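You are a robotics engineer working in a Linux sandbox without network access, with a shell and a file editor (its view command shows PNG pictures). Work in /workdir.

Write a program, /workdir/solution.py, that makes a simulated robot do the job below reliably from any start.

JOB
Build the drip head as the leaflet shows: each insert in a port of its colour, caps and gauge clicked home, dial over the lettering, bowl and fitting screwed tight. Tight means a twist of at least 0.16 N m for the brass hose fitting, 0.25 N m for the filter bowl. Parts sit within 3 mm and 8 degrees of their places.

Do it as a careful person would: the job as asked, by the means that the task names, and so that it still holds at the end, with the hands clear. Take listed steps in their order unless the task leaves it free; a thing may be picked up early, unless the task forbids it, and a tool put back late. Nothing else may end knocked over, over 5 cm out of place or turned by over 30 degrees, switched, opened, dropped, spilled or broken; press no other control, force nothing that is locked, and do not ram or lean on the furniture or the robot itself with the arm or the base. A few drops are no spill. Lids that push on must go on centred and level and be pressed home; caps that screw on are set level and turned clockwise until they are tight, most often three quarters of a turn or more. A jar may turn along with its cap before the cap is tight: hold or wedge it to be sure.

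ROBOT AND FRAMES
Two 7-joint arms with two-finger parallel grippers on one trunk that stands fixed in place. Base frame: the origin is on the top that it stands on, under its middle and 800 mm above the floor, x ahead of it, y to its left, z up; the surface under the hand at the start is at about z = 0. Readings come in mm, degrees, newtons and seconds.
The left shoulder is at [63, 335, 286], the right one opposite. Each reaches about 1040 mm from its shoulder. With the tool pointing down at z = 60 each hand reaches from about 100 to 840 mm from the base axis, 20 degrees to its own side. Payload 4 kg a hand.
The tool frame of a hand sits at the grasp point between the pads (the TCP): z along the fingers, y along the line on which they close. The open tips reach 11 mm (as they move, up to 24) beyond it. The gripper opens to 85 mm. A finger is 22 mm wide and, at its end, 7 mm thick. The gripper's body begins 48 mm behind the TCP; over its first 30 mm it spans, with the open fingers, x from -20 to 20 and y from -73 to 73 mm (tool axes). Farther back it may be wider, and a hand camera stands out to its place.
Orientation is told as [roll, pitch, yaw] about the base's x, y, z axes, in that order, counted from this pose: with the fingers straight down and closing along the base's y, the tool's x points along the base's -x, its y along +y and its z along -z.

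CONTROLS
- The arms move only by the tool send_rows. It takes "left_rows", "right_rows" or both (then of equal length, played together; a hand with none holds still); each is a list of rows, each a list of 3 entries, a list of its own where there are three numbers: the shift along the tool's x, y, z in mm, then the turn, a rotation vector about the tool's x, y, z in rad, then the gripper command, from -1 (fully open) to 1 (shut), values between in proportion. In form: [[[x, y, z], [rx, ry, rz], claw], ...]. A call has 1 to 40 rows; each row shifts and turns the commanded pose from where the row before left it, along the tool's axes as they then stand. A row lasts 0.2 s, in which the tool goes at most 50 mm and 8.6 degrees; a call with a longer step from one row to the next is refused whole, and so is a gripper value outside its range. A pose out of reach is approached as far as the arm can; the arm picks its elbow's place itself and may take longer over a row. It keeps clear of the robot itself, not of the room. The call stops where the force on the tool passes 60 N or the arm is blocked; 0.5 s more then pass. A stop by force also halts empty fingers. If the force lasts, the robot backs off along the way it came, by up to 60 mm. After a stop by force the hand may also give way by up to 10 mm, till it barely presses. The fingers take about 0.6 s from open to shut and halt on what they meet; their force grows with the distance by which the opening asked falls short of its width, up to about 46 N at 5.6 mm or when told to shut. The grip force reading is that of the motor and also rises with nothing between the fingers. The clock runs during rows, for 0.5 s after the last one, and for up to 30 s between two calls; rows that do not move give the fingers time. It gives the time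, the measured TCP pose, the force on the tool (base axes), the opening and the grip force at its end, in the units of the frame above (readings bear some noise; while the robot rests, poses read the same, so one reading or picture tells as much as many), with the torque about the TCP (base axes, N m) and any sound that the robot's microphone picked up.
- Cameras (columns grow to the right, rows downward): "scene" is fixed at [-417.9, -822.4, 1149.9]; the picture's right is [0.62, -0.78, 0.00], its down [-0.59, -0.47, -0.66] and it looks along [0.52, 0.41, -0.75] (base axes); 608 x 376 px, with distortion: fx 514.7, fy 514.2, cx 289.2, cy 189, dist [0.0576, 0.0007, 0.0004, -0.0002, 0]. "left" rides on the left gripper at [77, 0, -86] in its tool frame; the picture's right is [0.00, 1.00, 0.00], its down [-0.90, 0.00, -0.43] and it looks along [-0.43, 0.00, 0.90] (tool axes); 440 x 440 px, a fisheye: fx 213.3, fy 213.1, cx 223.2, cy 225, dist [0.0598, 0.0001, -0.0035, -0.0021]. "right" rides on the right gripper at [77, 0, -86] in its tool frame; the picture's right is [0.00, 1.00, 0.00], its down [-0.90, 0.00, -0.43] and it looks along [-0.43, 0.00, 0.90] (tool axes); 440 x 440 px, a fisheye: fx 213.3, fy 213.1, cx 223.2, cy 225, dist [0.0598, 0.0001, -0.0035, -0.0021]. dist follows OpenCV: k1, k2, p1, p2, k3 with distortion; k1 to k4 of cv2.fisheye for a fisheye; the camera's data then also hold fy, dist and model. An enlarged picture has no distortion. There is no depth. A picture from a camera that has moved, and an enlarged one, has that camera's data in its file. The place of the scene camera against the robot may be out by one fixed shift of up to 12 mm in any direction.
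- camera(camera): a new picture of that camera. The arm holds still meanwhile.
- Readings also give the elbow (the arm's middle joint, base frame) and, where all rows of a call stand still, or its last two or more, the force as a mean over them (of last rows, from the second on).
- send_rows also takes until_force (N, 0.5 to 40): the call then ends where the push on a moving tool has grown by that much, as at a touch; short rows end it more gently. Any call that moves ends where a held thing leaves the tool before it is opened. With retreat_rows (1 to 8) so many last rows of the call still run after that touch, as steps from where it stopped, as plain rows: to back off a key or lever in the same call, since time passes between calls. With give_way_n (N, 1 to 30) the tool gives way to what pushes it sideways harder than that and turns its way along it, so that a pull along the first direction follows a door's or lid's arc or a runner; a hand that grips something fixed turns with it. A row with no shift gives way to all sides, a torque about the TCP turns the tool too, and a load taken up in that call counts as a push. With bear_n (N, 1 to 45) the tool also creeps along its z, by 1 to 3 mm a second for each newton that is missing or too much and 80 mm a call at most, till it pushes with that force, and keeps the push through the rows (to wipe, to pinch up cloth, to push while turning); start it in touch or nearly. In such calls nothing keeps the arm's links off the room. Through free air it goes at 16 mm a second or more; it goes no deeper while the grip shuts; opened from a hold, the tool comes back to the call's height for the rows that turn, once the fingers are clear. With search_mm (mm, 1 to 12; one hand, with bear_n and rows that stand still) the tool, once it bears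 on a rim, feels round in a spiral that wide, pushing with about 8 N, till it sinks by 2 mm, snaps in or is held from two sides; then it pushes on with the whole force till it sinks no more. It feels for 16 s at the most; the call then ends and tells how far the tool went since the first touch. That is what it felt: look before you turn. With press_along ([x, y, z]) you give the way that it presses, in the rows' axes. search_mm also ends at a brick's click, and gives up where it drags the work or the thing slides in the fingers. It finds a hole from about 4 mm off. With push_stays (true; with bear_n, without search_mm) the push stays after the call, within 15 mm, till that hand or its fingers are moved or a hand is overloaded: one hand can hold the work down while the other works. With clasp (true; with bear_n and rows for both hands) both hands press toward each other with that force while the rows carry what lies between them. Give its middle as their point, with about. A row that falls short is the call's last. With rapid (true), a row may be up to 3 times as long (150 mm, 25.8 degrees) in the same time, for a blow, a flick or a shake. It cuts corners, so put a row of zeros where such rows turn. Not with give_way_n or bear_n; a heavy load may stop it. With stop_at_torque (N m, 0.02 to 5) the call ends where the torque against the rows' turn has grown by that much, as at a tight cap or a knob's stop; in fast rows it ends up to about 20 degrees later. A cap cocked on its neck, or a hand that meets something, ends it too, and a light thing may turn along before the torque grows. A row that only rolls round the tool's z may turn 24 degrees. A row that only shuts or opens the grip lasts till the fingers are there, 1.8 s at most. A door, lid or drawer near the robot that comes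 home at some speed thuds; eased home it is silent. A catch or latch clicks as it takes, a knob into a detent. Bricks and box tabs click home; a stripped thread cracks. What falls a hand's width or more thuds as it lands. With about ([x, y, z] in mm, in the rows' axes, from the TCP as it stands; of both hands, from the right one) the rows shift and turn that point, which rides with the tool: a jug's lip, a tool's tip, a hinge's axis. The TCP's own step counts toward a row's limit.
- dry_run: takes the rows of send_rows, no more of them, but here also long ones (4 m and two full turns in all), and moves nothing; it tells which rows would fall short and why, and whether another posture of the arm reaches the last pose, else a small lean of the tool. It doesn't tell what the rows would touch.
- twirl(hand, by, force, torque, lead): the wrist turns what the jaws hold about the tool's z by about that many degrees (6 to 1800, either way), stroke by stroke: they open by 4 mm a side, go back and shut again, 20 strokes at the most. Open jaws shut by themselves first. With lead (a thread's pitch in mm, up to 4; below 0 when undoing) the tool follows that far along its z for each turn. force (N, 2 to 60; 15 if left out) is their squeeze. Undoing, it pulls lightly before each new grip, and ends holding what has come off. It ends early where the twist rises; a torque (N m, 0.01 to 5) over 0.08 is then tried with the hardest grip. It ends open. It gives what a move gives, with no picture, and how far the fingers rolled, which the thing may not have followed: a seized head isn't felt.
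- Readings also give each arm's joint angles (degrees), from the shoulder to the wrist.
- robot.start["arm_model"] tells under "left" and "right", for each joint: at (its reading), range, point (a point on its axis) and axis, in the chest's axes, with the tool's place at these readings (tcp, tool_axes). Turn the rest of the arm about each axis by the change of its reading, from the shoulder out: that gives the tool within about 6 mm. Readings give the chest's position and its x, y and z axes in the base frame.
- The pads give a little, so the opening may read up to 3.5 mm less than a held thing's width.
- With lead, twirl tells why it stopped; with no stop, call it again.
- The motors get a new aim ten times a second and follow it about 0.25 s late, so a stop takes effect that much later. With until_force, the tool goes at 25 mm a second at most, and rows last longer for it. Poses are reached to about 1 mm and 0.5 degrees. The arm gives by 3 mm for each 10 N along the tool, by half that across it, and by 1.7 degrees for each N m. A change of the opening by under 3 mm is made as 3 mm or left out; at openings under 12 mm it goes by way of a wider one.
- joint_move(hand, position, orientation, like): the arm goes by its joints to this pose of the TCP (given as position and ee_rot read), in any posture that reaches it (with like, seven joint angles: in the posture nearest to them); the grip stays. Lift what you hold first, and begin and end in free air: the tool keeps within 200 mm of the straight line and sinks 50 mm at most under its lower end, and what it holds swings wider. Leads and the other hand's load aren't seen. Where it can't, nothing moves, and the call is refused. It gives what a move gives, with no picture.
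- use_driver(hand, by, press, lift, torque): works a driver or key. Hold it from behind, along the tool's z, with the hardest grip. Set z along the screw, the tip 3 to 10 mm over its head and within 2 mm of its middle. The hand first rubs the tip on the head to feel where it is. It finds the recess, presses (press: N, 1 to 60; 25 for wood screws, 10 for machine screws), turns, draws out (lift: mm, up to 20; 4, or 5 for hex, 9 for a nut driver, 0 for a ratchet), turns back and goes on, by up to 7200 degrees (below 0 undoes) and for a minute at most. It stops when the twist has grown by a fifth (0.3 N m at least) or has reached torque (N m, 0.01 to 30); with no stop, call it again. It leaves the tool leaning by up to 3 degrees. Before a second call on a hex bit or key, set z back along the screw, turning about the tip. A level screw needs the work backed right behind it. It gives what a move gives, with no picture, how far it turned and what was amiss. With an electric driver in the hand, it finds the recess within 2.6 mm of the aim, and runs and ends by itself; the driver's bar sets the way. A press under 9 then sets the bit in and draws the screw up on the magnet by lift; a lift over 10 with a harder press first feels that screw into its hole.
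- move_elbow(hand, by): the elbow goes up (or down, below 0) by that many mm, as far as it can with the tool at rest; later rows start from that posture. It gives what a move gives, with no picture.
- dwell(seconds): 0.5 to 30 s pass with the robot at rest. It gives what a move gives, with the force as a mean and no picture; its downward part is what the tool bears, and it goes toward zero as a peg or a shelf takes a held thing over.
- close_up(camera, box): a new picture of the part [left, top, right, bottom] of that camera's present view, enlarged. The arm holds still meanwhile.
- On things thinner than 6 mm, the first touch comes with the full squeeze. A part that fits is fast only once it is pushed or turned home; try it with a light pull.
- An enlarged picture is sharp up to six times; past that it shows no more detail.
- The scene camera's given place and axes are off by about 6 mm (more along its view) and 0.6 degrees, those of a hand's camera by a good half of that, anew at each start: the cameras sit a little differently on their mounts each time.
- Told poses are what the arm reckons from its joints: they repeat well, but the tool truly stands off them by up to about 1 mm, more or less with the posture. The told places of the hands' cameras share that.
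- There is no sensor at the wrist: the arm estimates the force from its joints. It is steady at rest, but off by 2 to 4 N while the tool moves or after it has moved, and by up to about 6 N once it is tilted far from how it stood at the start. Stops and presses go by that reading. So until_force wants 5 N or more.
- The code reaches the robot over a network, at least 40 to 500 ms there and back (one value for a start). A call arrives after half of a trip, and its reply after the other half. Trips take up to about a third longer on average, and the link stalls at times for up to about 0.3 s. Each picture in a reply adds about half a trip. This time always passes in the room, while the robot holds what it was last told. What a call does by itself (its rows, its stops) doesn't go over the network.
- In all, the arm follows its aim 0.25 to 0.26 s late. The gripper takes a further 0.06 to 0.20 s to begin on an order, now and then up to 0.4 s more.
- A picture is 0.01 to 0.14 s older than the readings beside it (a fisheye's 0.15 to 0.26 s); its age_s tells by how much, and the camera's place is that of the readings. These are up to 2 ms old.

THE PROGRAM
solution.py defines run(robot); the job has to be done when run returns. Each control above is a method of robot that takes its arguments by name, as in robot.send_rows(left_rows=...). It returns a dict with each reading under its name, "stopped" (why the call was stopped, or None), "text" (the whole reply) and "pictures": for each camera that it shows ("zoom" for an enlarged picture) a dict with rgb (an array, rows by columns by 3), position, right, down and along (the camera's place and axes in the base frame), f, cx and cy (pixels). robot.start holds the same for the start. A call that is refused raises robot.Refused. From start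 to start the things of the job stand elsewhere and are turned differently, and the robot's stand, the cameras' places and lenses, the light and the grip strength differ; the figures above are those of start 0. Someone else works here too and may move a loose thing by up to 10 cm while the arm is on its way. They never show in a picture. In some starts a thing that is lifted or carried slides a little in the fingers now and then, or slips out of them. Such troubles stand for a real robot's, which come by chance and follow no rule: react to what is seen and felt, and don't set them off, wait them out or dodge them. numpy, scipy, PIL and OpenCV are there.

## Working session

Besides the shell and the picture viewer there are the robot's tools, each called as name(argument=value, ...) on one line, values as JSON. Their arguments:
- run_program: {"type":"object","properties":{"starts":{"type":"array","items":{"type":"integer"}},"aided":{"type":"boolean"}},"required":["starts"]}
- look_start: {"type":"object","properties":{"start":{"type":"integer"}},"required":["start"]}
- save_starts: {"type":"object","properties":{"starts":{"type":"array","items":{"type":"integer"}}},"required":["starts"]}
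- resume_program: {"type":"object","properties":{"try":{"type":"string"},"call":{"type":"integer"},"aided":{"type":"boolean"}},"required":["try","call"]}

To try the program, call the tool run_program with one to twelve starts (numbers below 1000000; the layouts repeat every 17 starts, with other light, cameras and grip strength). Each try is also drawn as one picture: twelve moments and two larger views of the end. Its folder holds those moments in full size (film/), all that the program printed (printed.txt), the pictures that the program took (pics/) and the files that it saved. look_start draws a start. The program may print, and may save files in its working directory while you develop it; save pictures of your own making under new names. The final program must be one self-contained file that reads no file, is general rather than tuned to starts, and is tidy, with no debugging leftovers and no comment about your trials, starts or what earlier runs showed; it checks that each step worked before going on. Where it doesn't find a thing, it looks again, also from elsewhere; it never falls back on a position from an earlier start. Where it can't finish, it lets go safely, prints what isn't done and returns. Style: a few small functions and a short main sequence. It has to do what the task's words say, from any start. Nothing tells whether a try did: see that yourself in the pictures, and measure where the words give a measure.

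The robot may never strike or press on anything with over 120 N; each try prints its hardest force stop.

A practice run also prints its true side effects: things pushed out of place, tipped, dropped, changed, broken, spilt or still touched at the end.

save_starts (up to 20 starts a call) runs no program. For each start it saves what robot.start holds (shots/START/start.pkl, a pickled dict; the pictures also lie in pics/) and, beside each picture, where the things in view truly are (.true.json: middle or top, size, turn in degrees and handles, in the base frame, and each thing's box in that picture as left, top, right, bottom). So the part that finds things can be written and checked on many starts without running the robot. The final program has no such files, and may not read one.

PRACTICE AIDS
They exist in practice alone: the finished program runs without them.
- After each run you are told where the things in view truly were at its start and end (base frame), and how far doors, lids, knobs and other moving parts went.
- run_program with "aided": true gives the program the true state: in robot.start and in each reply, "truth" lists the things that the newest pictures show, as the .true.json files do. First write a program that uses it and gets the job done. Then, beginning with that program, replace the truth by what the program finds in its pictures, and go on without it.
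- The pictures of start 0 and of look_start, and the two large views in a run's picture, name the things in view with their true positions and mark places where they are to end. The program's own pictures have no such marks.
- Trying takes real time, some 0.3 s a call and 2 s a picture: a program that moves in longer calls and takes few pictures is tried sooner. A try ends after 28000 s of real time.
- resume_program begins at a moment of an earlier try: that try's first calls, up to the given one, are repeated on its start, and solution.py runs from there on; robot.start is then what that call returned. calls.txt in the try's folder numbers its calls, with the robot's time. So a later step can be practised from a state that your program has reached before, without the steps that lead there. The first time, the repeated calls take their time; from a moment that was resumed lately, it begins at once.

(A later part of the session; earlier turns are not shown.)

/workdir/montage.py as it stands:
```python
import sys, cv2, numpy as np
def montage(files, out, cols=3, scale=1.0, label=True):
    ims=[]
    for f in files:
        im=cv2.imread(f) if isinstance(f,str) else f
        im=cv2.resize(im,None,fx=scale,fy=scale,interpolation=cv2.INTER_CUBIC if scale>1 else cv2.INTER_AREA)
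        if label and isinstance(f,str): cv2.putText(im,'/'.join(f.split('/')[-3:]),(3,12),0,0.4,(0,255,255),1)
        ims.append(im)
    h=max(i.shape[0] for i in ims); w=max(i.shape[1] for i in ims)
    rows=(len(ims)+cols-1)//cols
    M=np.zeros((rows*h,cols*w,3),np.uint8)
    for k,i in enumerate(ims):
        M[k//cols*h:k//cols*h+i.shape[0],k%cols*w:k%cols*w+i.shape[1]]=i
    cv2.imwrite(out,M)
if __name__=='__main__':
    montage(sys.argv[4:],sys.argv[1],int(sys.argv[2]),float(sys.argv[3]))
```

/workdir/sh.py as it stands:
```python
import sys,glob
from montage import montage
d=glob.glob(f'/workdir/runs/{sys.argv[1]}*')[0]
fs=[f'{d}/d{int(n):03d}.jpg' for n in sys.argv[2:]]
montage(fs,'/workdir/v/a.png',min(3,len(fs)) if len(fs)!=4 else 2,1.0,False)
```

```bash
cd /workdir && grep -a "^\[\(58[0-9]\|59[0-6]\) " runs/045_start34/log.txt | sed -E 's/ [0-9]+s [0-9]+r\]/]/; s/  +/ /g' | cut -c1-170; python3 sh.py 045_start34 59 60 62 68; grep -ah " held " runs/04[0-6]*/log.txt runs/03[5-9]*/log.txt | sed -E 's/.*tilt ([0-9]+).*/\1/' | sort -n | uniq -c | tr '\n' ';' | tr -s ' '
```

```text
[581] feel False went 44.5/45 side [-0.4 -0.1 0.1] F [0. 0.3 1.2]
[582] grip 28>8 read 14.1 force 22.3
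[586] held 0.65 slid [ 0. -0.2 2. ] rot [ 0.2 0. -0. ] op 14.1 err [-0.2 0.5 -1.1] tilt 159 #58
[586] refit True [80. 79.] by [-0.5 0.2] at [ 274.1 -306.7] yaw -0.25 #59
[590] feel True went 6.3/17 side [ 0.4 -0.2 0. ] F [ 0.1 -2.1 -0.6]
[592] held 0.68 slid [-0. 0.1 -0.4] rot [-0.1 -0. 0. ] op 14.1 err [-0.2 0.9 -0.7] tilt 155 #60
[592] refit True [81. 81.] by [-0.4 0.1] at [ 273.8 -306.6] yaw -0.29 #61
[596] feel True went 5.8/17 side [0.6 0.4 0. ] F [ 0.9 -2.2 -1.3]
 269 0; 1 [1005 2052s 3255r] ! None stopped in row 5 (right hand): the held thing left the tool; the commanded pose is now the measured one; 1 [1005 2052s 3255r] >>> Trying again: the right arm was stopped: stopped in row 5 (right hand): the held thing left the tool; the commanded pose is now the measured one.; 1 [1005 2112s 2971r] held 0.59 slid [-0.4 0.3 -0.7] rot [-0.3 -1.3 0.1] op 44.1 #126; 1 [1008 2286s 3151r] held 0.73 slid [-2.7 -0.3 2. ] rot [0.1 1.6 0. ] op 43.9 #133; 1 [1010 2120s 2983r] held 0.61 slid [-0.4 -0. 0.8] rot [ 0.1 -1.1 0.1] op 44.1 #128; 1 [1014 2295s 3166r] held 0.76 slid [ 0. -0.2 0.1] rot [0. 0.9 0.1] op 43.9 #135; 1 [1016 2128s 2998r] held 0.58 slid [-0.6 0.2 0.9] rot [-0.2 -1.2 -0. ] op 44.1 #130; 1 [1018 2301s 3178r] held 0.69 slid [ 0. 0.3 -0.3] rot [-0.2 1.1 -0.1] op 43.9 #137; 1 [1020 2135s 3012r] held 0.58 slid [-0.5 -0.1 -0.1] rot [ 0.1 -0.6 0. ] op 44.1 #132; 1 [1024 2141s 3023r] held 0.57 slid [-0.2 0. 0.2] rot [-0. 0.2 0. ] op 44.1 #134; 1 [1030 2150s 3038r] held 0.57 slid [-0.2 0.1 -0. ] rot [-0. 0.1 -0. ] op 44.1 #136; 1 [1033 2143s 3262r] held 0.63 slid [0.2 0.4 2.8] rot [-0.2 2. 0.2] op 44.0 #149; 1 [1036 2158s 3052r] held 0.64 slid [ 0.4 -0.2 -1.5] rot [0.1 8.2 0. ] op 44.1 #138; 1 [1090 2415s 3613r] held 0.47 slid [-0.7 -0.2 -4.7] rot [ 0.1 -8.2 0. ] op 44.0 #127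; 1 [1112 2476s 3679r] held 0.50 slid [ 0.3 -0.2 -0.1] rot [0.1 0.1 0.2] op 44.0 #130; 1 [1126 2511s 3720r] held 0.75 slid [-1.7 0.5 1.7] rot [-0.4 1.5 -0.1] op 44.0 #132; 1 [1129 2407s 3617r] held 0.52 slid [-0.5 -0.3 0.8] rot [ 0.2 -2. -0. ] op 43.9 #142; 1 [1130 2517s 3734r] held 0.76 slid [-0.1 0.1 0.1] rot [-0. 0.8 -0.1] op 44.0 #134; 1 [1132 2856s 3712r] held 0.56 slid [-0.7 0.1 1.3] rot [-0.2 -0.4 0.1] op 44.1 #150; 1 [1134 2523s 3746r] held 0.71 slid [-0.2 0. 0.3] rot [ 0. 0.6 -0. ] op 44.0 #136; 1 [1146 2886s 3744r] held 0.48 slid [0. 0.2 2.1] rot [-0.1 1.6 0.1] op 43.5 #152; 1 [1164 2929s 3793r] held 0.76 slid [-1.9 0.2 2.4] rot [-0.2 0.9 0. ] op 44.1 #154; 1 [1170 2939s 3810r] held 0.76 slid [-0.2 0. -0.2] rot [ 0. 0.2 -0. ] op 44.1 #156; 1 [1175 2948s 3824r] held 0.76 slid [-0.1 0.2 0.4] rot [-0.1 0.5 -0.1] op 44.1 #158; 1 [1231 2687s 4120r] held 0.36 slid [ 0. -0.2 -2.3] rot [0. 3.1 0.3] op 43.7 #149; 1 [1255 2743s 4190r] held 0.57 slid [ 0. 0.1 -0.2] rot [ 0.1 0. -0.1] op 44.1 #152; 1 [1260 2750s 4202r] held 0.56 slid [0.1 0. 0.2] rot [ 0. 0.1 -0. ] op 44.1 #154; 1 [1264 2755s 4213r] held 0.65 slid [-2.3 0.2 2.3] rot [-0.1 -0.3 0. ] op 44.1 #156; 1 [1268 2761s 4223r] held 0.65 slid [-0.2 -0.1 -0.6] rot [ 0.2 0. -0. ] op 44.1 #158; 1 [1274 2769s 4237r] held 0.65 slid [-0.1 0.1 0.3] rot [ 0. 0.2 -0. ] op 44.1 #160; 1 [1278 2474s 3669r] held 0.59 slid [-0. 0.2 -0.2] rot [-0.1 0.2 -0.1] op 16.8 #193; 1 [1280 2777s 4250r] held 0.65 slid [-0.1 0.1 0.2] rot [-0. 0.2 -0. ] op 44.1 #162; 1 [1285 2784s 4263r] held 0.65 slid [-0.2 -0.1 0. ] rot [0.1 0.1 0. ] op 44.1 #164; 1 [1290 2790s 4274r] held 0.66 slid [-0.1 -0.1 -0.2] rot [0.1 0.2 0. ] op 44.1 #166; 1 [1296 2798s 4288r] held 0.66 slid [-0.1 -0.1 -0.1] rot [0. 0.2 0.1] op 44.1 #168; 1 [1302 2806s 4302r] held 0.65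 slid [-0.1 0.1 0.2] rot [-0.2 0.3 0.1] op 44.1 #170; 1 [1308 2814s 4316r] held 0.62 slid [-0.3 -0.2 -0. ] rot [0.1 0. 0. ] op 44.1 #172; 1 [1314 2822s 4329r] held 0.63 slid [-0.1 0.1 0.4] rot [-0.1 0.1 -0. ] op 44.1 #174; 1 [133 244s 505r] ! None stopped in row 2 (left hand): the held thing left the tool; the commanded pose is now the measured one; 1 [1365 2952s 4469r] held 0.69 slid [-2.1 -0. 1.2] rot [-0. 0.6 -0. ] op 44.1 #183; 1 [1371 2960s 4483r] held 0.70 slid [-0.2 -0.3 -0.2] rot [0.1 0.8 0. ] op 44.1 #185; 1 [1377 2968s 4497r] held 0.71 slid [-0.2 0.2 0.4] rot [-0.1 0.4 -0.1] op 44.1 #187; 1 [142 232s 285r] ! None stopped in row 4 (left hand): the held thing left the tool; the commanded pose is now the measured one; 1 [1429 2757s 3990r] held 0.57 slid [-1.9 0.2 0.7] rot [-0. 1.7 0.1] op 43.2 #204; 1 [143 258s 603r] ! None stopped in row 3 (left hand): the held thing left the tool; the commanded pose is now the measured one; 1 [1447 2796s 4037r] held 0.71 slid [-0.6 0.5 2.7] rot [-0.2 -0.7 -0.1] op 44.0 #206; 1 [1453 2803s 4049r] held 0.71 slid [-0.2 -0. 0.4] rot [ 0.2 -0.2 -0.1] op 44.0 #208; 1 [1459 2809s 4060r] held 0.71 slid [-0.1 -0.1 -0.3] rot [ 0.1 -0.1 -0. ] op 44.0 #210; 1 [147 314s 650r] ! None stopped in row 3 (left hand): the held thing left the tool; the commanded pose is now the measured one; 1 [1491 2223s 3182r] held 0.61 slid [-0.9 -0.5 3.7] rot [ 0.1 -1.8 0.4] op 43.5 #115; 1 [1511 2267s 3235r] held 0.73 slid [-0.2 -0.1 -0.5] rot [0. 0.2 0.1] op 44.1 #117; 1 [152 257s 599r] ! None stopped in row 3 (left hand): the held thing left the tool; the commanded pose is now the measured one; 1 [1540 3094s 4554r] held 0.62 slid [-1. 0.8 0.1] rot [-0.4 -1.4 0.1] op 43.9 #189; 1 [156 312s 443r] ! None stopped in row 4 (left hand): the held thing left the tool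; the commanded pose is now the measured one; 1 [157 280s 337r] ! None stopped in row 4 (left hand): the held thing left the tool; the commanded pose is now the measured one; 1 [157 289s 416r] ! None stopped in row 4 (right hand): the held thing left the tool; the commanded pose is now the measured one; 1 [158 274s 629r] ! None stopped in row 3 (left hand): the held thing left the tool; the commanded pose is now the measured one; 1 [162 282s 645r] ! None stopped in row 3 (left hand): the held thing left the tool; the commanded pose is now the measured one; 1 [165 352s 451r] ! None stopped in row 3 (right hand): the held thing left the tool; the commanded pose is now the measured one; 1 [1678 3434s 5339r] held 0.45 slid [ 0. -0.1 -2. ] rot [0. 2.5 0.1] op 44.0 #270; 1 [1682 3459s 4781r] held 0.57 slid [ 0.1 -0.4 1. ] rot [ 0.4 -0.2 -0. ] op 43.9 #245; 1 [1686 3464s 4791r] held 0.58 slid [ 0.1 -0.2 0.6] rot [-0.1 0. 0.1] op 43.9 #247; 1 [1690 3469s 4801r] held 0.57 slid [-0. 0. -0.6] rot [-0.2 -0. 0. ] op 43.9 #249; 1 [172 295s 668r] ! None stopped in row 4 (left hand): the held thing left the tool; the commanded pose is now the measured one; 1 [174 273s 337r] ! None stopped in row 5 (left hand): the held thing left the tool; the commanded pose is now the measured one; 1 [174 311s 446r] ! None stopped in row 5 (right hand): the held thing left the tool; the commanded pose is now the measured one; 1 [175 338s 473r] ! None stopped in row 3 (left hand): the held thing left the tool; the commanded pose is now the measured one; 1 [1759 3630s 5535r] held 0.49 slid [-1. -0.4 -1. ] rot [ 0.3 -1.9 0. ] op 43.6 #283; 1 [176 304s 365r] ! None stopped in row 4 (left hand): the held thing left the tool; the commanded pose is now the measured one; 1 [1776 3663s 5577r] held 0.75 slid [-1.9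 -0.3 1.4] rot [0.3 1. 0. ] op 44.0 #285; 1 [1782 3670s 5589r] held 0.76 slid [-0.2 0.2 -0.2] rot [-0.1 1. -0. ] op 44.0 #287; 1 [1787 3675s 5600r] held 0.78 slid [-0.3 -0. 0.3] rot [0.1 0.1 0. ] op 44.0 #289; 1 [179 301s 670r] ! None stopped in row 3 (left hand): the held thing left the tool; the commanded pose is now the measured one; 1 [180 354s 519r] ! None stopped in row 4 (left hand): the held thing left the tool; the commanded pose is now the measured one; 1 [187 367s 699r] ! None stopped in row 4 (left hand): the held thing left the tool; the commanded pose is now the measured one; 1 [191 332s 475r] ! None stopped in row 5 (right hand): the held thing left the tool; the commanded pose is now the measured one; 1 [191 425s 504r] ! None stopped in row 3 (left hand): the held thing left the tool; the commanded pose is now the measured one; 1 [192 295s 366r] ! None stopped in row 5 (left hand): the held thing left the tool; the commanded pose is now the measured one; 1 [192 320s 710r] ! None stopped in row 5 (left hand): the held thing left the tool; the commanded pose is now the measured one; 1 [193 445s 532r] ! None stopped in row 3 (left hand): the held thing left the tool; the commanded pose is now the measured one; 1 [195 311s 385r] ! None stopped in row 4 (left hand): the held thing left the tool; the commanded pose is now the measured one; 1 [195 343s 678r] ! None stopped in row 3 (left hand): the held thing left the tool; the commanded pose is now the measured one; 1 [195 389s 748r] ! None stopped in row 3 (left hand): the held thing left the tool; the commanded pose is now the measured one; 1 [197 315s 454r] ! None stopped in row 5 (left hand): the held thing left the tool; the commanded pose is now the measured one; 1 [197 358s 690r] ! None stopped in row 4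 (right hand): the held thing left the tool; the commanded pose is now the measured one; 1 [198 307s 481r] ! None stopped in row 4 (left hand): the held thing left the tool; the commanded pose is now the measured one; 1 [199 345s 499r] ! None stopped in row 4 (left hand): the held thing left the tool; the commanded pose is now the measured one; 1 [199 369s 515r] ! None stopped in row 4 (left hand): the held thing left the tool; the commanded pose is now the measured one; 1 [203 387s 536r] ! None stopped in row 4 (left hand): the held thing left the tool; the commanded pose is now the measured one; 1 [204 337s 409r] ! None stopped in row 5 (left hand): the held thing left the tool; the commanded pose is now the measured one; 1 [204 388s 574r] ! None stopped in row 5 (left hand): the held thing left the tool; the commanded pose is now the measured one; 1 [205 310s 389r] ! None stopped in row 3 (left hand): the held thing left the tool; the commanded pose is now the measured one; 1 [205 392s 750r] ! None stopped in row 4 (left hand): the held thing left the tool; the commanded pose is now the measured one; 1 [206 332s 715r] ! None stopped in row 4 (left hand): the held thing left the tool; the commanded pose is now the measured one; 1 [2093 4612s 5884r] held 0.55 slid [-0.1 0. 0.7] rot [ 0.2 -1.1 0.2] op 43.7 #194; 1 [213 359s 509r] ! None stopped in row 6 (right hand): the held thing left the tool; the commanded pose is now the measured one; 1 [214 330s 420r] ! None stopped in row 4 (left hand): the held thing left the tool; the commanded pose is now the measured one; 1 [216 382s 738r] ! None stopped in row 5 (right hand): the held thing left the tool; the commanded pose is now the measured one; 1 [217 406s 603r] ! None stopped in row 5 (left hand): the held thing left the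 tool; the commanded pose is now the measured one; 1 [219 496s 585r] ! None stopped in row 4 (left hand): the held thing left the tool; the commanded pose is now the measured one; 1 [221 329s 520r] ! None stopped in row 4 (left hand): the held thing left the tool; the commanded pose is now the measured one; 1 [221 337s 499r] ! None stopped in row 4 (left hand): the held thing left the tool; the commanded pose is now the measured one; 1 [221 356s 446r] ! None stopped in row 5 (left hand): the held thing left the tool; the commanded pose is now the measured one; 1 [222 350s 746r] ! None stopped in row 4 (left hand): the held thing left the tool; the commanded pose is now the measured one; 1 [222 396s 567r] ! None stopped in row 5 (left hand): the held thing left the tool; the commanded pose is now the measured one; 1 [222 411s 579r] ! None stopped in row 4 (left hand): the held thing left the tool; the commanded pose is now the measured one; 1 [228 423s 624r] ! None stopped in row 1 (left hand): the held thing left the tool; the commanded pose is now the measured one; 1 [233 384s 540r] ! None stopped in row 5 (right hand): the held thing left the tool; the commanded pose is now the measured one; 1 [237 433s 649r] ! None stopped in row 4 (left hand): the held thing left the tool; the commanded pose is now the measured one; 1 [239 433s 536r] ! None stopped in row 4 (right hand): the held thing left the tool; the commanded pose is now the measured one; 1 [240 502s 588r] ! None stopped in row 4 (left hand): the held thing left the tool; the commanded pose is now the measured one; 1 [244 402s 429r] ! None stopped in row 2 (left hand): the held thing left the tool; the commanded pose is now the measured one; 1 [251 448s 557r] ! None stopped in row 4 (right hand): the held thing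 left the tool; the commanded pose is now the measured one; 1 [252 408s 569r] ! None stopped in row 5 (right hand): the held thing left the tool; the commanded pose is now the measured one; 1 [2530 4272s 6951r] held 0.73 slid [ 0.1 -0.4 0.3] rot [0. 0.4 0. ] op 54.0 #228; 1 [2535 4280s 6965r] held 0.74 slid [-0.4 0.6 -1.2] rot [-0.4 -1.7 -0. ] op 54.0 #230; 1 [2540 4287s 6976r] held 0.76 slid [-0. -0.4 -0. ] rot [ 0. -1.4 0. ] op 54.0 #232; 1 [2546 4296s 6990r] held 0.76 slid [-0.1 -0.1 -0.3] rot [-0. -0.2 -0. ] op 54.0 #234; 1 [2552 4304s 7003r] held 0.75 slid [-0.1 0.4 0.1] rot [-0.1 -0.2 0. ] op 54.0 #236; 1 [2556 4311s 7014r] held 0.76 slid [ 0.1 -0.3 -0.1] rot [ 0. -0.8 -0. ] op 54.0 #238; 1 [2562 4320s 7027r] held 0.75 slid [-0.1 -0.2 0.2] rot [ 0. -0.1 -0. ] op 54.0 #240; 1 [2568 4329s 7041r] held 0.76 slid [ 0.1 0.1 -0.1] rot [-0.1 0. 0. ] op 54.0 #242; 1 [2572 4336s 7052r] held 0.75 slid [ 0.1 -0. 0.1] rot [-0. -0.1 -0. ] op 54.0 #244; 1 [2578 4344s 7065r] held 0.75 slid [-0.4 0.2 -0.1] rot [ 0. -0. 0.] op 54.0 #246; 1 [2583 4353s 7079r] held 0.75 slid [ 0.1 -0. 0.3] rot [0. 0.2 0. ] op 54.0 #248; 1 [2632 4460s 7181r] held 0.71 slid [0.5 0.2 0.2] rot [ 0. 0.5 -0. ] op 54.0 #257; 1 [2636 4467s 7193r] held 0.73 slid [-0.1 0.2 0.2] rot [ 0. -0.1 -0. ] op 54.0 #259; 1 [2642 4477s 7206r] held 0.71 slid [-0.1 -0.2 -0.3] rot [ 0.1 -0.1 -0. ] op 54.0 #261; 1 [2646 4484s 7218r] held 0.72 slid [-0. 0.4 0.1] rot [-0.2 -0.1 -0. ] op 54.0 #263; 1 [2652 4494s 7233r] held 0.72 slid [-0.1 -0.2 -0.2] rot [ 0.2 -0. 0. ] op 54.0 #265; 1 [2658 4503s 7248r] held 0.71 slid [-0.4 -0. 0.2] rot [-0. -0.8 -0. ] op 54.0 #267; 1 [2664 4512s 7262r] held 0.72 slid [0.5 0.3 0.1] rot [-0.1 0.1 -0. ] op 54.0 #269; 1 [2670 4522s 7276r] held 0.70 slid [-0.1 -0.5 0. ] rot [ 0.1 -0.1 -0. ] op 54.0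 #271; 1 [2676 4531s 7290r] held 0.71 slid [-0.1 0.1 -0.1] rot [-0. -0. 0.] op 54.0 #273; 1 [2680 4538s 7302r] held 0.70 slid [-0.1 -0.2 -0.4] rot [ 0. -0.2 -0. ] op 54.0 #275; 1 [2686 4547s 7316r] held 0.71 slid [0.1 0.1 0.1] rot [-0. -0. 0.] op 54.0 #277; 1 [2692 4556s 7329r] held 0.69 slid [-0.2 0.1 0.1] rot [ 0. -0.1 0. ] op 54.0 #279; 1 [274 434s 603r] ! None stopped in row 6 (right hand): the held thing left the tool; the commanded pose is now the measured one; 1 [2749 4686s 745< truncated 6316 characters >ed one; 1 [329 663s 1387r] held 0.68 slid [ 0.4 -0.4 4.2] rot [ 0. 0.3 -0. ] op 53.2 #24; 1 [329 725s 1111r] held 0.69 slid [ 0.6 -0.4 0.7] rot [ 0.4 0.5 -0. ] op 54.1 #23; 1 [333 670s 1401r] held 0.70 slid [-0.3 0.3 -0.4] rot [-0.2 -0.3 0. ] op 53.2 #26; 1 [334 680s 1279r] held 0.72 slid [-0.3 -0.3 0.2] rot [0.1 0.1 0. ] op 53.6 #25; 1 [3347 5802s 8762r] held 0.69 slid [-0.1 0.1 -1. ] rot [-0.2 0.1 0.1] op 52.1 #450; 1 [335 708s 812r] ! None stopped in row 4 (left hand): the held thing left the tool; the commanded pose is now the measured one; 1 [3365 5838s 8798r] held 0.72 slid [-1.4 -0.4 0.6] rot [-0.1 0.8 0. ] op 54.0 #452; 1 [337 680s 1111r] held 0.28 slid [-0.1 -0.4 0.6] rot [ 0.2 0.1 -0. ] op 51.8 #24; 1 [3371 5847s 8812r] held 0.69 slid [ 0.1 -0.4 0.1] rot [-0.1 -0. 0. ] op 54.0 #454; 1 [3377 5857s 8826r] held 0.72 slid [-0.4 0.5 -0.1] rot [-0.2 -0.3 -0. ] op 54.0 #456; 1 [3381 5865s 8838r] held 0.71 slid [-0.2 -0.2 0.1] rot [ 0. -0.1 0. ] op 54.0 #458; 1 [3387 5875s 8854r] held 0.72 slid [ 0. -0. 0.2] rot [-0. -0.4 0. ] op 54.0 #460; 1 [339 680s 1418r] held 0.71 slid [-0.2 -0.1 0.4] rot [ 0. -0.4 -0. ] op 53.2 #28; 1 [343 687s 1433r] held 0.69 slid [-0.1 0.1 -0.1] rot [-0.1 -0.3 0. ] op 53.2 #30; 1 [345 533s 706r] ! None stopped in row 4 (right hand): the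 held thing left the tool; the commanded pose is now the measured one; 1 [347 694s 1447r] held 0.69 slid [ 0.3 -0.4 0. ] rot [ 0.1 0. -0. ] op 53.2 #32; 1 [351 837s 1414r] held 0.68 slid [-0.7 0.3 -0.1] rot [-0.1 0.4 0.3] op 53.6 #29; 1 [353 703s 1467r] held 0.71 slid [-0.1 0.4 -0. ] rot [-0.1 -0.1 0. ] op 53.2 #34; 1 [353 778s 1244r] held 0.67 slid [-0.4 -0.2 -0.1] rot [ 0.4 0.5 -0. ] op 53.9 #24; 1 [356 719s 1323r] held 0.76 slid [0.7 0.4 0.8] rot [ 0. 0.1 -0. ] op 53.6 #27; 1 [356 745s 1149r] held 0.70 slid [ 1. -0.8 -0.1] rot [ 0.1 1.2 -0.3] op 53.8 #26; 1 [357 710s 1483r] held 0.68 slid [-0.2 -0. -0.2] rot [ 0. -0.1 -0. ] op 53.2 #36; 1 [357 787s 1260r] held 0.69 slid [ 0.5 0.1 -0.1] rot [ 0. 1.3 -0. ] op 53.9 #26; 1 [358 701s 1162r] held 0.67 slid [-0.7 0.3 1.1] rot [-0.1 0.7 -0.1] op 52.4 #26; 1 [359 651s 983r] held 0.73 slid [-0.4 0.3 0.3] rot [0.3 0.6 0. ] op 54.1 #22; 1 [359 732s 1159r] held 0.63 slid [-0.1 0.5 -0.1] rot [-0.1 0.1 -0. ] op 54.0 #26; 1 [361 796s 1277r] held 0.68 slid [-0.1 0.4 -0.6] rot [-0.1 0.3 -0. ] op 53.9 #28; 1 [363 720s 1503r] held 0.71 slid [-0. -0.1 0.5] rot [ 0. -0. -0.] op 53.2 #38; 1 [366 559s 734r] ! None stopped in row 4 (right hand): the held thing left the tool; the commanded pose is now the measured one; 1 [367 808s 1296r] held 0.64 slid [0.3 0.4 1.1] rot [-0.2 0.2 -0. ] op 53.9 #30; 1 [368 871s 1454r] held 0.37 slid [0.9 0.1 1.4] rot [-0. 1.2 -0. ] op 54.1 #31; 1 [369 729s 1521r] held 0.70 slid [ 0. -0. -0.2] rot [ 0. -0. 0.] op 53.2 #40; 1 [369 878s 1203r] held 0.77 slid [0.3 0.3 0.2] rot [0.3 0.5 0. ] op 53.9 #31; 1 [370 744s 842r] ! None stopped in row 6 (left hand): the held thing left the tool; the commanded pose is now the measured one; 1 [370 744s 842r] >>> Trying again: the left arm was stopped: stopped in row 6 (left hand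): the held thing left the tool; the commanded pose is now the measured one.; 1 [3725 8062s 9837r] held 0.51 slid [-0.4 0.1 2. ] rot [ 0.1 -2.6 -0. ] op 43.5 #256; 1 [375 738s 1539r] held 0.72 slid [-0.1 -0.1 -0.1] rot [ 0.1 -0.3 -0. ] op 53.2 #42; 1 [375 739s 1203r] held 0.67 slid [-0.2 -0.1 -0.3] rot [ 0.4 0.7 -0. ] op 53.2 #28; 1 [375 781s 1193r] held 0.68 slid [ 1.2 0.4 -0.5] rot [-0.2 0.1 -0. ] op 52.6 #28; 1 [376 758s 1187r] held 0.65 slid [ 0.5 0.1 -0.7] rot [ 0.5 0.7 -0.1] op 54.0 #28; 1 [381 707s 1123r] held 0.69 slid [0.6 0.7 0.2] rot [-0.3 0.4 -0.2] op 53.1 #33; 1 [381 747s 1557r] held 0.70 slid [ 0. 0. -0.2] rot [-0. -0. -0.] op 53.2 #44; 1 [381 792s 1213r] held 0.71 slid [0.3 0.3 5.4] rot [-0.3 0.1 -0. ] op 52.6 #30; 1 [383 744s 1421r] held 0.66 slid [-0.5 -0.4 0.2] rot [ 0.2 1.1 -0.1] op 52.4 #34; 1 [384 581s 765r] ! None stopped in row 5 (right hand): the held thing left the tool; the commanded pose is now the measured one; 1 [384 902s 1489r] held 0.71 slid [-0.2 -0.1 0.3] rot [-0. 0.6 -0. ] op 52.9 #33; 1 [386 755s 1572r] held 0.72 slid [0.2 0.2 0.2] rot [-0. -0.1 0. ] op 53.2 #46; 1 [390 801s 1148r] held 0.26 slid [ 0.3 0.1 -2. ] rot [ 0.1 0.4 -0.1] op 52.4 #33; 1 [393 783s 1214r] held 0.65 slid [-0.8 0.4 -0.5] rot [-0.2 0.4 0. ] op 54.0 #30; 1 [397 803s 1212r] held 0.52 slid [-0.2 0.2 -3.2] rot [-0. 8.4 0.1] op 52.7 #33; 1 [401 602s 792r] ! None stopped in row 5 (right hand): the held thing left the tool; the commanded pose is now the measured one; 1 [403 749s 1164r] ! None stopped in row 6 (right hand): the held thing left the tool; the commanded pose is now the measured one; 1 [403 749s 1164r] >>> Trying again: the right arm was stopped: stopped in row 6 (right hand): the held thing left the tool; the commanded pose is now the measured one.; 1 [403 782s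 1465r] held 0.70 slid [ 1. -0.4 0.5] rot [ 0. 0.7 -0. ] op 53.6 #36; 1 [408 838s 1187r] held 0.73 slid [ 0.2 -0.3 -0.1] rot [ 0.4 0.5 -0. ] op 52.8 #35; 1 [411 721s 730r] ! None stopped in row 4 (right hand): the held thing left the tool; the commanded pose is now the measured one; 1 [411 810s 1240r] held 0.69 slid [ 0.2 0.1 -0.3] rot [ 0.3 0.2 -0.1] op 54.0 #32; 1 [421 627s 824r] ! None stopped in row 5 (right hand): the held thing left the tool; the commanded pose is now the measured one; 1 [425 737s 756r] ! None stopped in row 4 (right hand): the held thing left the tool; the commanded pose is now the measured one; 1 [429 836s 1269r] held 0.71 slid [0.3 0.8 0.3] rot [-0.3 0.2 0. ] op 54.0 #34; 1 [430 885s 1293r] held 0.69 slid [-0.3 -0.2 -0.9] rot [-0. -0.9 -0.2] op 52.7 #37; 1 [4321 7597s 11272r] ! None stopped in row 6 (left hand): the held thing left the tool; the commanded pose is now the measured one; 1 [4321 7597s 11272r] >>> Trying again: the left arm was stopped: stopped in row 6 (left hand): the held thing left the tool; the commanded pose is now the measured one.; 1 [438 872s 1729r] held 0.77 slid [-0.3 0.6 5.8] rot [-0.2 0.6 -0. ] op 53.2 #55; 1 [438 905s 1599r] held 0.80 slid [-0.3 -0. 1.2] rot [-0. -2.1 0.1] op 53.3 #31; 1 [442 652s 859r] ! None stopped in row 5 (right hand): the held thing left the tool; the commanded pose is now the measured one; 1 [444 882s 1746r] held 0.75 slid [0. 0.1 0.1] rot [ 0. 0.4 -0. ] op 53.2 #57; 1 [447 859s 1619r] held 0.55 slid [-0.2 -0.5 -0.4] rot [-0.2 0.6 -0.5] op 52.8 #32; 1 [447 862s 1296r] held 0.63 slid [-0. 0.5 -0. ] rot [-0.2 0.3 0. ] op 54.0 #36; 1 [448 890s 1762r] held 0.75 slid [-0. -0. 0.4] rot [ 0.1 -0. -0. ] op 53.2 #59; 1 [4518 7996s 11731r] held 0.50 slid [-0.2 -0.4 -0.1] rot [0.2 0.5 0.3] op 43.5 #590; 1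 [454 900s 1779r] held 0.75 slid [ 0.5 0.1 -0.3] rot [-0.1 0.5 -0. ] op 53.2 #61; 1 [4547 8061s 11805r] held 0.61 slid [-0.1 -0.1 2.3] rot [-0. -0.6 0.1] op 44.1 #594; 1 [457 950s 1653r] held 0.72 slid [ 0.5 -0.6 -0.2] rot [ 0.3 0.5 -0. ] op 53.3 #33; 1 [460 910s 1796r] held 0.74 slid [-0. -0.1 0.2] rot [0. 0.2 0. ] op 53.2 #63; 1 [464 902s 1291r] held 0.72 slid [-0.2 0.3 0.1] rot [-0.2 -0.2 -0.1] op 53.6 #45; 1 [465 889s 1324r] held 0.63 slid [-0. 0.4 -0.5] rot [ 0.3 0.2 -0.1] op 54.0 #38; 1 [465 918s 1812r] held 0.77 slid [ 0.1 -0.3 0. ] rot [0.1 0. 0. ] op 53.2 #65; 1 [471 928s 1836r] held 0.76 slid [ 0.3 0.2 -0.4] rot [-0.2 0.8 0. ] op 53.2 #67; 1 [472 952s 1365r] held 0.74 slid [ 1.2 -0.3 0.6] rot [0.1 0.7 0. ] op 53.0 #39; 1 [477 921s 1689r] held 0.71 slid [-0.4 0. 0.9] rot [-0.1 -0.4 -0.1] op 52.8 #36; 1 [477 938s 1854r] held 0.76 slid [-0. 0.1 0.2] rot [-0.1 0.3 -0. ] op 53.2 #69; 1 [481 913s 1350r] held 0.69 slid [ 0.4 0.3 -0.4] rot [ 0.3 0.5 -0.1] op 54.0 #40; 1 [482 940s 1330r] held 0.71 slid [ 0.2 -0.4 -0.3] rot [-0.2 0.5 -0. ] op 53.6 #47; 1 [482 946s 1871r] held 0.78 slid [-0.2 0.1 0.1] rot [-0. 0.2 0. ] op 53.2 #71; 1 [488 956s 1890r] held 0.79 slid [ 0.2 -0.1 0.1] rot [0.1 0.1 0. ] op 53.2 #73; 1 [490 724s 933r] ! None stopped in row 1 (right hand): the held thing left the tool; the commanded pose is now the measured one; 1 [493 965s 1907r] held 0.78 slid [ 0.2 0.2 -0.4] rot [-0.1 0.6 0. ] op 53.2 #75; 1 [494 951s 1723r] held 0.73 slid [ 0.8 -0.5 0.2] rot [0.1 0.3 0. ] op 54.1 #38; 1 [495 728s 944r] ! None stopped in row 4 (right hand): the held thing left the tool; the commanded pose is now the measured one; 1 [496 1032s 1730r] held 0.73 slid [ 0.4 -0.2 0.1] rot [ 0.2 0.7 -0. ] op 53.6 #35; 1 [497 936s 1376r] held 0.68 slid [-0.1 0.1 0.1] rot [ 0.3 0.4 -0.1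] op 54.0 #42; 1 [499 975s 1925r] held 0.78 slid [ 0. -0.2 0.1] rot [0.1 0. 0. ] op 53.2 #77; 1 [511 959s 1400r] held 0.64 slid [ 0.2 0.2 -0.9] rot [ 0.4 0.3 -0.1] op 54.0 #44; 1 [514 751s 974r] ! None stopped in row 4 (right hand): the held thing left the tool; the commanded pose is now the measured one; 1 [523 1186s 1557r] held 0.69 slid [-0.5 0.3 0.3] rot [-0.1 0.1 -0. ] op 53.3 #50; 1 [526 982s 1425r] held 0.68 slid [ 0.2 0.5 -0.6] rot [-0.1 0.3 -0. ] op 54.0 #46; 1 [543 1007s 1452r] held 0.71 slid [0.5 0.6 0. ] rot [-0.3 0.3 0. ] op 54.0 #48; 1 [544 1253s 1613r] held 0.72 slid [ 1.1 -0.3 0.4] rot [0.1 0.7 0. ] op 54.0 #52; 1 [560 1113s 2074r] held 0.74 slid [-0.2 -0.3 -0.3] rot [-0. 0.2 0. ] op 53.9 #86; 1 [561 1033s 1480r] held 0.66 slid [0.1 0.3 0.1] rot [-0.2 0.5 0. ] op 54.0 #50; 1 [564 1120s 2088r] held 0.76 slid [-0.2 -0.1 0.2] rot [-0.1 0. 0. ] op 53.9 #88; 1 [570 1130s 2105r] held 0.76 slid [0.1 0. 0.5] rot [-0.1 -0. 0. ] op 53.9 #90; 1 [575 1139s 2119r] held 0.76 slid [-0.3 -0.3 -0.8] rot [0. 0. 0.] op 53.9 #92; 1 [581 1149s 2135r] held 0.75 slid [-0.1 0.3 0.4] rot [-0.1 0.1 -0. ] op 53.9 #94; 1 [587 1159s 2151r] held 0.75 slid [ 0.2 -0. -0.3] rot [0. 0.1 0. ] op 53.9 #96; 1 [593 1168s 2166r] held 0.75 slid [-0.1 0. 0.4] rot [ 0. 0.1 -0. ] op 53.9 #98; 1 [598 1177s 2182r] held 0.75 slid [0.3 0.1 0.1] rot [-0.1 0.1 0. ] op 53.9 #100; 1 [603 1241s 2098r] held 0.71 slid [0.9 0.3 1.1] rot [-0.1 0.5 -0. ] op 52.3 #48; 1 [604 1187s 2198r] held 0.75 slid [-0.1 -0.2 -0.4] rot [0.1 0.1 0. ] op 53.9 #102; 1 [610 1197s 2214r] held 0.75 slid [ 0. 0.3 -0.1] rot [-0. -0. -0.] op 53.9 #104; 1 [614 1205s 2228r] held 0.75 slid [-0. -0. 0.] rot [ 0.1 0.1 -0. ] op 53.9 #106; 1 [619 1214s 2243r] held 0.76 slid [ 0.2 -0. -0.1] rot [ 0. 0. -0.] op 53.9 #108; 1 [622 1279s 2139r]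 held 0.71 slid [ 0.5 -0.2 0.1] rot [-0.1 0.3 0. ] op 53.0 #50; 1 [669 1099s 1526r] held 0.70 slid [ 0.2 -0.3 -0.1] rot [-0.1 0.5 -0. ] op 54.0 #32; 1 [674 1335s 2373r] held 0.76 slid [ 0.8 -0.2 0.6] rot [-0.1 0.4 0. ] op 53.9 #117; 1 [680 1345s 2389r] held 0.75 slid [ 0.5 -0.4 -0.2] rot [-0. -0. -0.] op 53.9 #119; 1 [686 1355s 2404r] held 0.75 slid [-0. -0.1 -0.3] rot [-0.1 -0. -0. ] op 53.9 #121; 1 [691 1363s 2418r] held 0.76 slid [0.2 0.5 0. ] rot [-0.2 0.2 0. ] op 53.9 #123; 1 [696 1372s 2432r] held 0.76 slid [-0.1 -0.2 0. ] rot [ 0.1 0.1 -0. ] op 53.9 #125; 1 [700 1380s 2445r] held 0.76 slid [0.2 0.1 0.2] rot [-0. -0.1 0. ] op 53.9 #127; 1 [706 1390s 2460r] held 0.76 slid [-0.2 0.1 -0.3] rot [0. 0.2 0. ] op 53.9 #129; 1 [712 1400s 2476r] held 0.76 slid [-0.1 -0.2 0.3] rot [ 0.1 0. -0. ] op 53.9 #131; 1 [730 1552s 2390r] held 0.73 slid [-1.9 -0.3 1.6] rot [-0. 1.1 0.2] op 43.9 #94; 1 [735 1558s 2402r] held 0.76 slid [ 0. 0.5 -0.2] rot [-0.4 0.9 0. ] op 43.9 #96; 1 [739 1563s 2413r] held 0.76 slid [-0.3 -0.3 0.2] rot [0.1 0.1 0. ] op 43.9 #98; 1 [760 1546s 2415r] ! None stopped in row 13 (right hand): the held thing left the tool; the commanded pose is now the measured one; 1 [760 1546s 2415r] >>> Trying again: the right arm was stopped: stopped in row 13 (right hand): the held thing left the tool; the commanded pose is now the measured one.; 1 [779 1624s 2542r] held 0.56 slid [-0.4 -0.4 1. ] rot [ 0.3 -1.7 -0.2] op 44.1 #101; 1 [789 1801s 2584r] ! thud stopped in row 14 (right hand): the held thing left the tool; the commanded pose is now the measured one; 1 [789 1801s 2584r] >>> Trying again: the right arm was stopped: stopped in row 14 (right hand): the held thing left the tool; the commanded pose is now the measured one.; 1 [792 1726s 2574r] held 0.45 slid [-0.1 0.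 -1.9] rot [-0.1 1.9 -0. ] op 43.5 #102; 1 [797 1447s 2287r] ! None stopped in row 5 (right hand): the held thing left the tool; the commanded pose is now the measured one; 1 [813 1773s 2625r] held 0.48 slid [ 0.2 0.1 -0.2] rot [-0.1 0. 0.2] op 43.9 #105; 1 [819 1488s 2332r] held 0.47 slid [0.1 0.1 2.3] rot [-0.1 1. 0. ] op 44.0 #100; 1 [831 1811s 2672r] held 0.73 slid [-1.8 -0.4 2.1] rot [0.1 1.3 0.1] op 43.9 #107; 1 [837 1519s 2365r] held 0.74 slid [-0.6 0.2 3. ] rot [-0.4 -0.4 0.2] op 44.0 #102; 1 [837 1820s 2687r] held 0.76 slid [-0. 0. -0.] rot [-0.2 1.1 0.1] op 43.9 #109; 1 [840 1797s 3092r] ! None stopped in row 4 (left hand): the held thing left the tool; the commanded pose is now the measured one; 1 [841 1524s 2374r] held 0.76 slid [-0.1 -0.1 0.8] rot [-0.1 0.4 0.1] op 44.0 #104; 1 [843 1828s 2702r] held 0.71 slid [-0.2 -0.2 0. ] rot [-0. 0.7 0.1] op 43.9 #111; 1 [846 1544s 2428r] send_rows stopped in row 3 (right hand): it sank and bears again, or is held from two sides; the commanded pose is now the measured one {'the right tool went since the first touch': [5.1, -0.8, -17.6]} [[318.9, -160.3, 106.7]] [1.1, 1.4, 1.8]; 1 [869 1871s 3180r] ! thud stopped in row 6 (left hand): the held thing left the tool; the commanded pose is now the measured one; 1 [869 1871s 3180r] >>> Trying again: the left arm was stopped: stopped in row 6 (left hand): the held thing left the tool; the commanded pose is now the measured one.; 1 [944 1863s 2816r] held 0.53 slid [-0.5 0.5 2.6] rot [-0.2 -1.4 -0.2] op 43.5 #126; 1 [954 2240s 3530r] held 0.51 slid [-0.4 -0. 0.2] rot [ 0.1 -0.8 -0.3] op 45.1 #133; 1 [955 1916s 2799r] held 0.72 slid [-0.3 0.3 0.6] rot [-0.1 0.3 -0.1] op 44.5 #120; 1 [963 1907s 2870r] held 0.59 slid [-0.1 -0.4 1.9] rot [ 0.4 -0.9 -0.1] op 44.1 #128; 1 [969 1914s 2882r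] held 0.57 slid [ 0. -0.1 -0.3] rot [ 0.1 -0.3 0. ] op 44.1 #130; 1 [969 2187s 3032r] held 0.54 slid [-0.9 -0.1 2. ] rot [ 0.1 -1.8 0.2] op 43.6 #128; 1 [972 2280s 3583r] held 0.63 slid [-0.1 -0. 1.3] rot [ 0.1 -0.4 -0. ] op 44.0 #135; 1 [975 1920s 2894r] held 0.56 slid [ 0.1 -0. -0.1] rot [-0. 0. 0.] op 44.1 #132; 1 [978 2289s 3598r] held 0.60 slid [-0. 0. 0.2] rot [ 0.2 -0.4 -0. ] op 44.0 #137; 1 [982 2295s 3610r] held 0.60 slid [ 0.2 0.2 -0.2] rot [-0.1 0.1 -0. ] op 44.0 #139; 1 [985 2060s 2911r] held 0.49 slid [-5.7 -0.1 4.7] rot [0. 1.5 0.2] op 43.7 #124; 1 [988 2304s 3626r] held 0.59 slid [ 0.1 0.1 -0.2] rot [-0. 0. -0.] op 44.0 #141; 1 [991 2247s 3103r] held 0.52 slid [-0.5 0.2 2.7] rot [-0.2 -0.9 0.5] op 43.9 #131; 1 [994 2313s 3644r] held 0.57 slid [ 0.2 0.1 -0.6] rot [-0. 0.3 -0. ] op 44.0 #143; 1 [999 2321s 3659r] held 0.57 slid [ 0.1 -0.3 -0.2] rot [0.3 0.1 0. ] op 44.0 #145; 156 1; 20 2; 3 3; 9 4; 2 5; 9 6; 1 11; 1 83; 2 88; 11 89; 65 90; 17 91; 4 92; 2 94; 1 124; 1 130; 1 140; 1 144; 1 149; 1 155; 1 159; 1 165; 1 166; 2 167; 1 173; 1 175; 3 177; 3 178; 12 179; 3 180;
```

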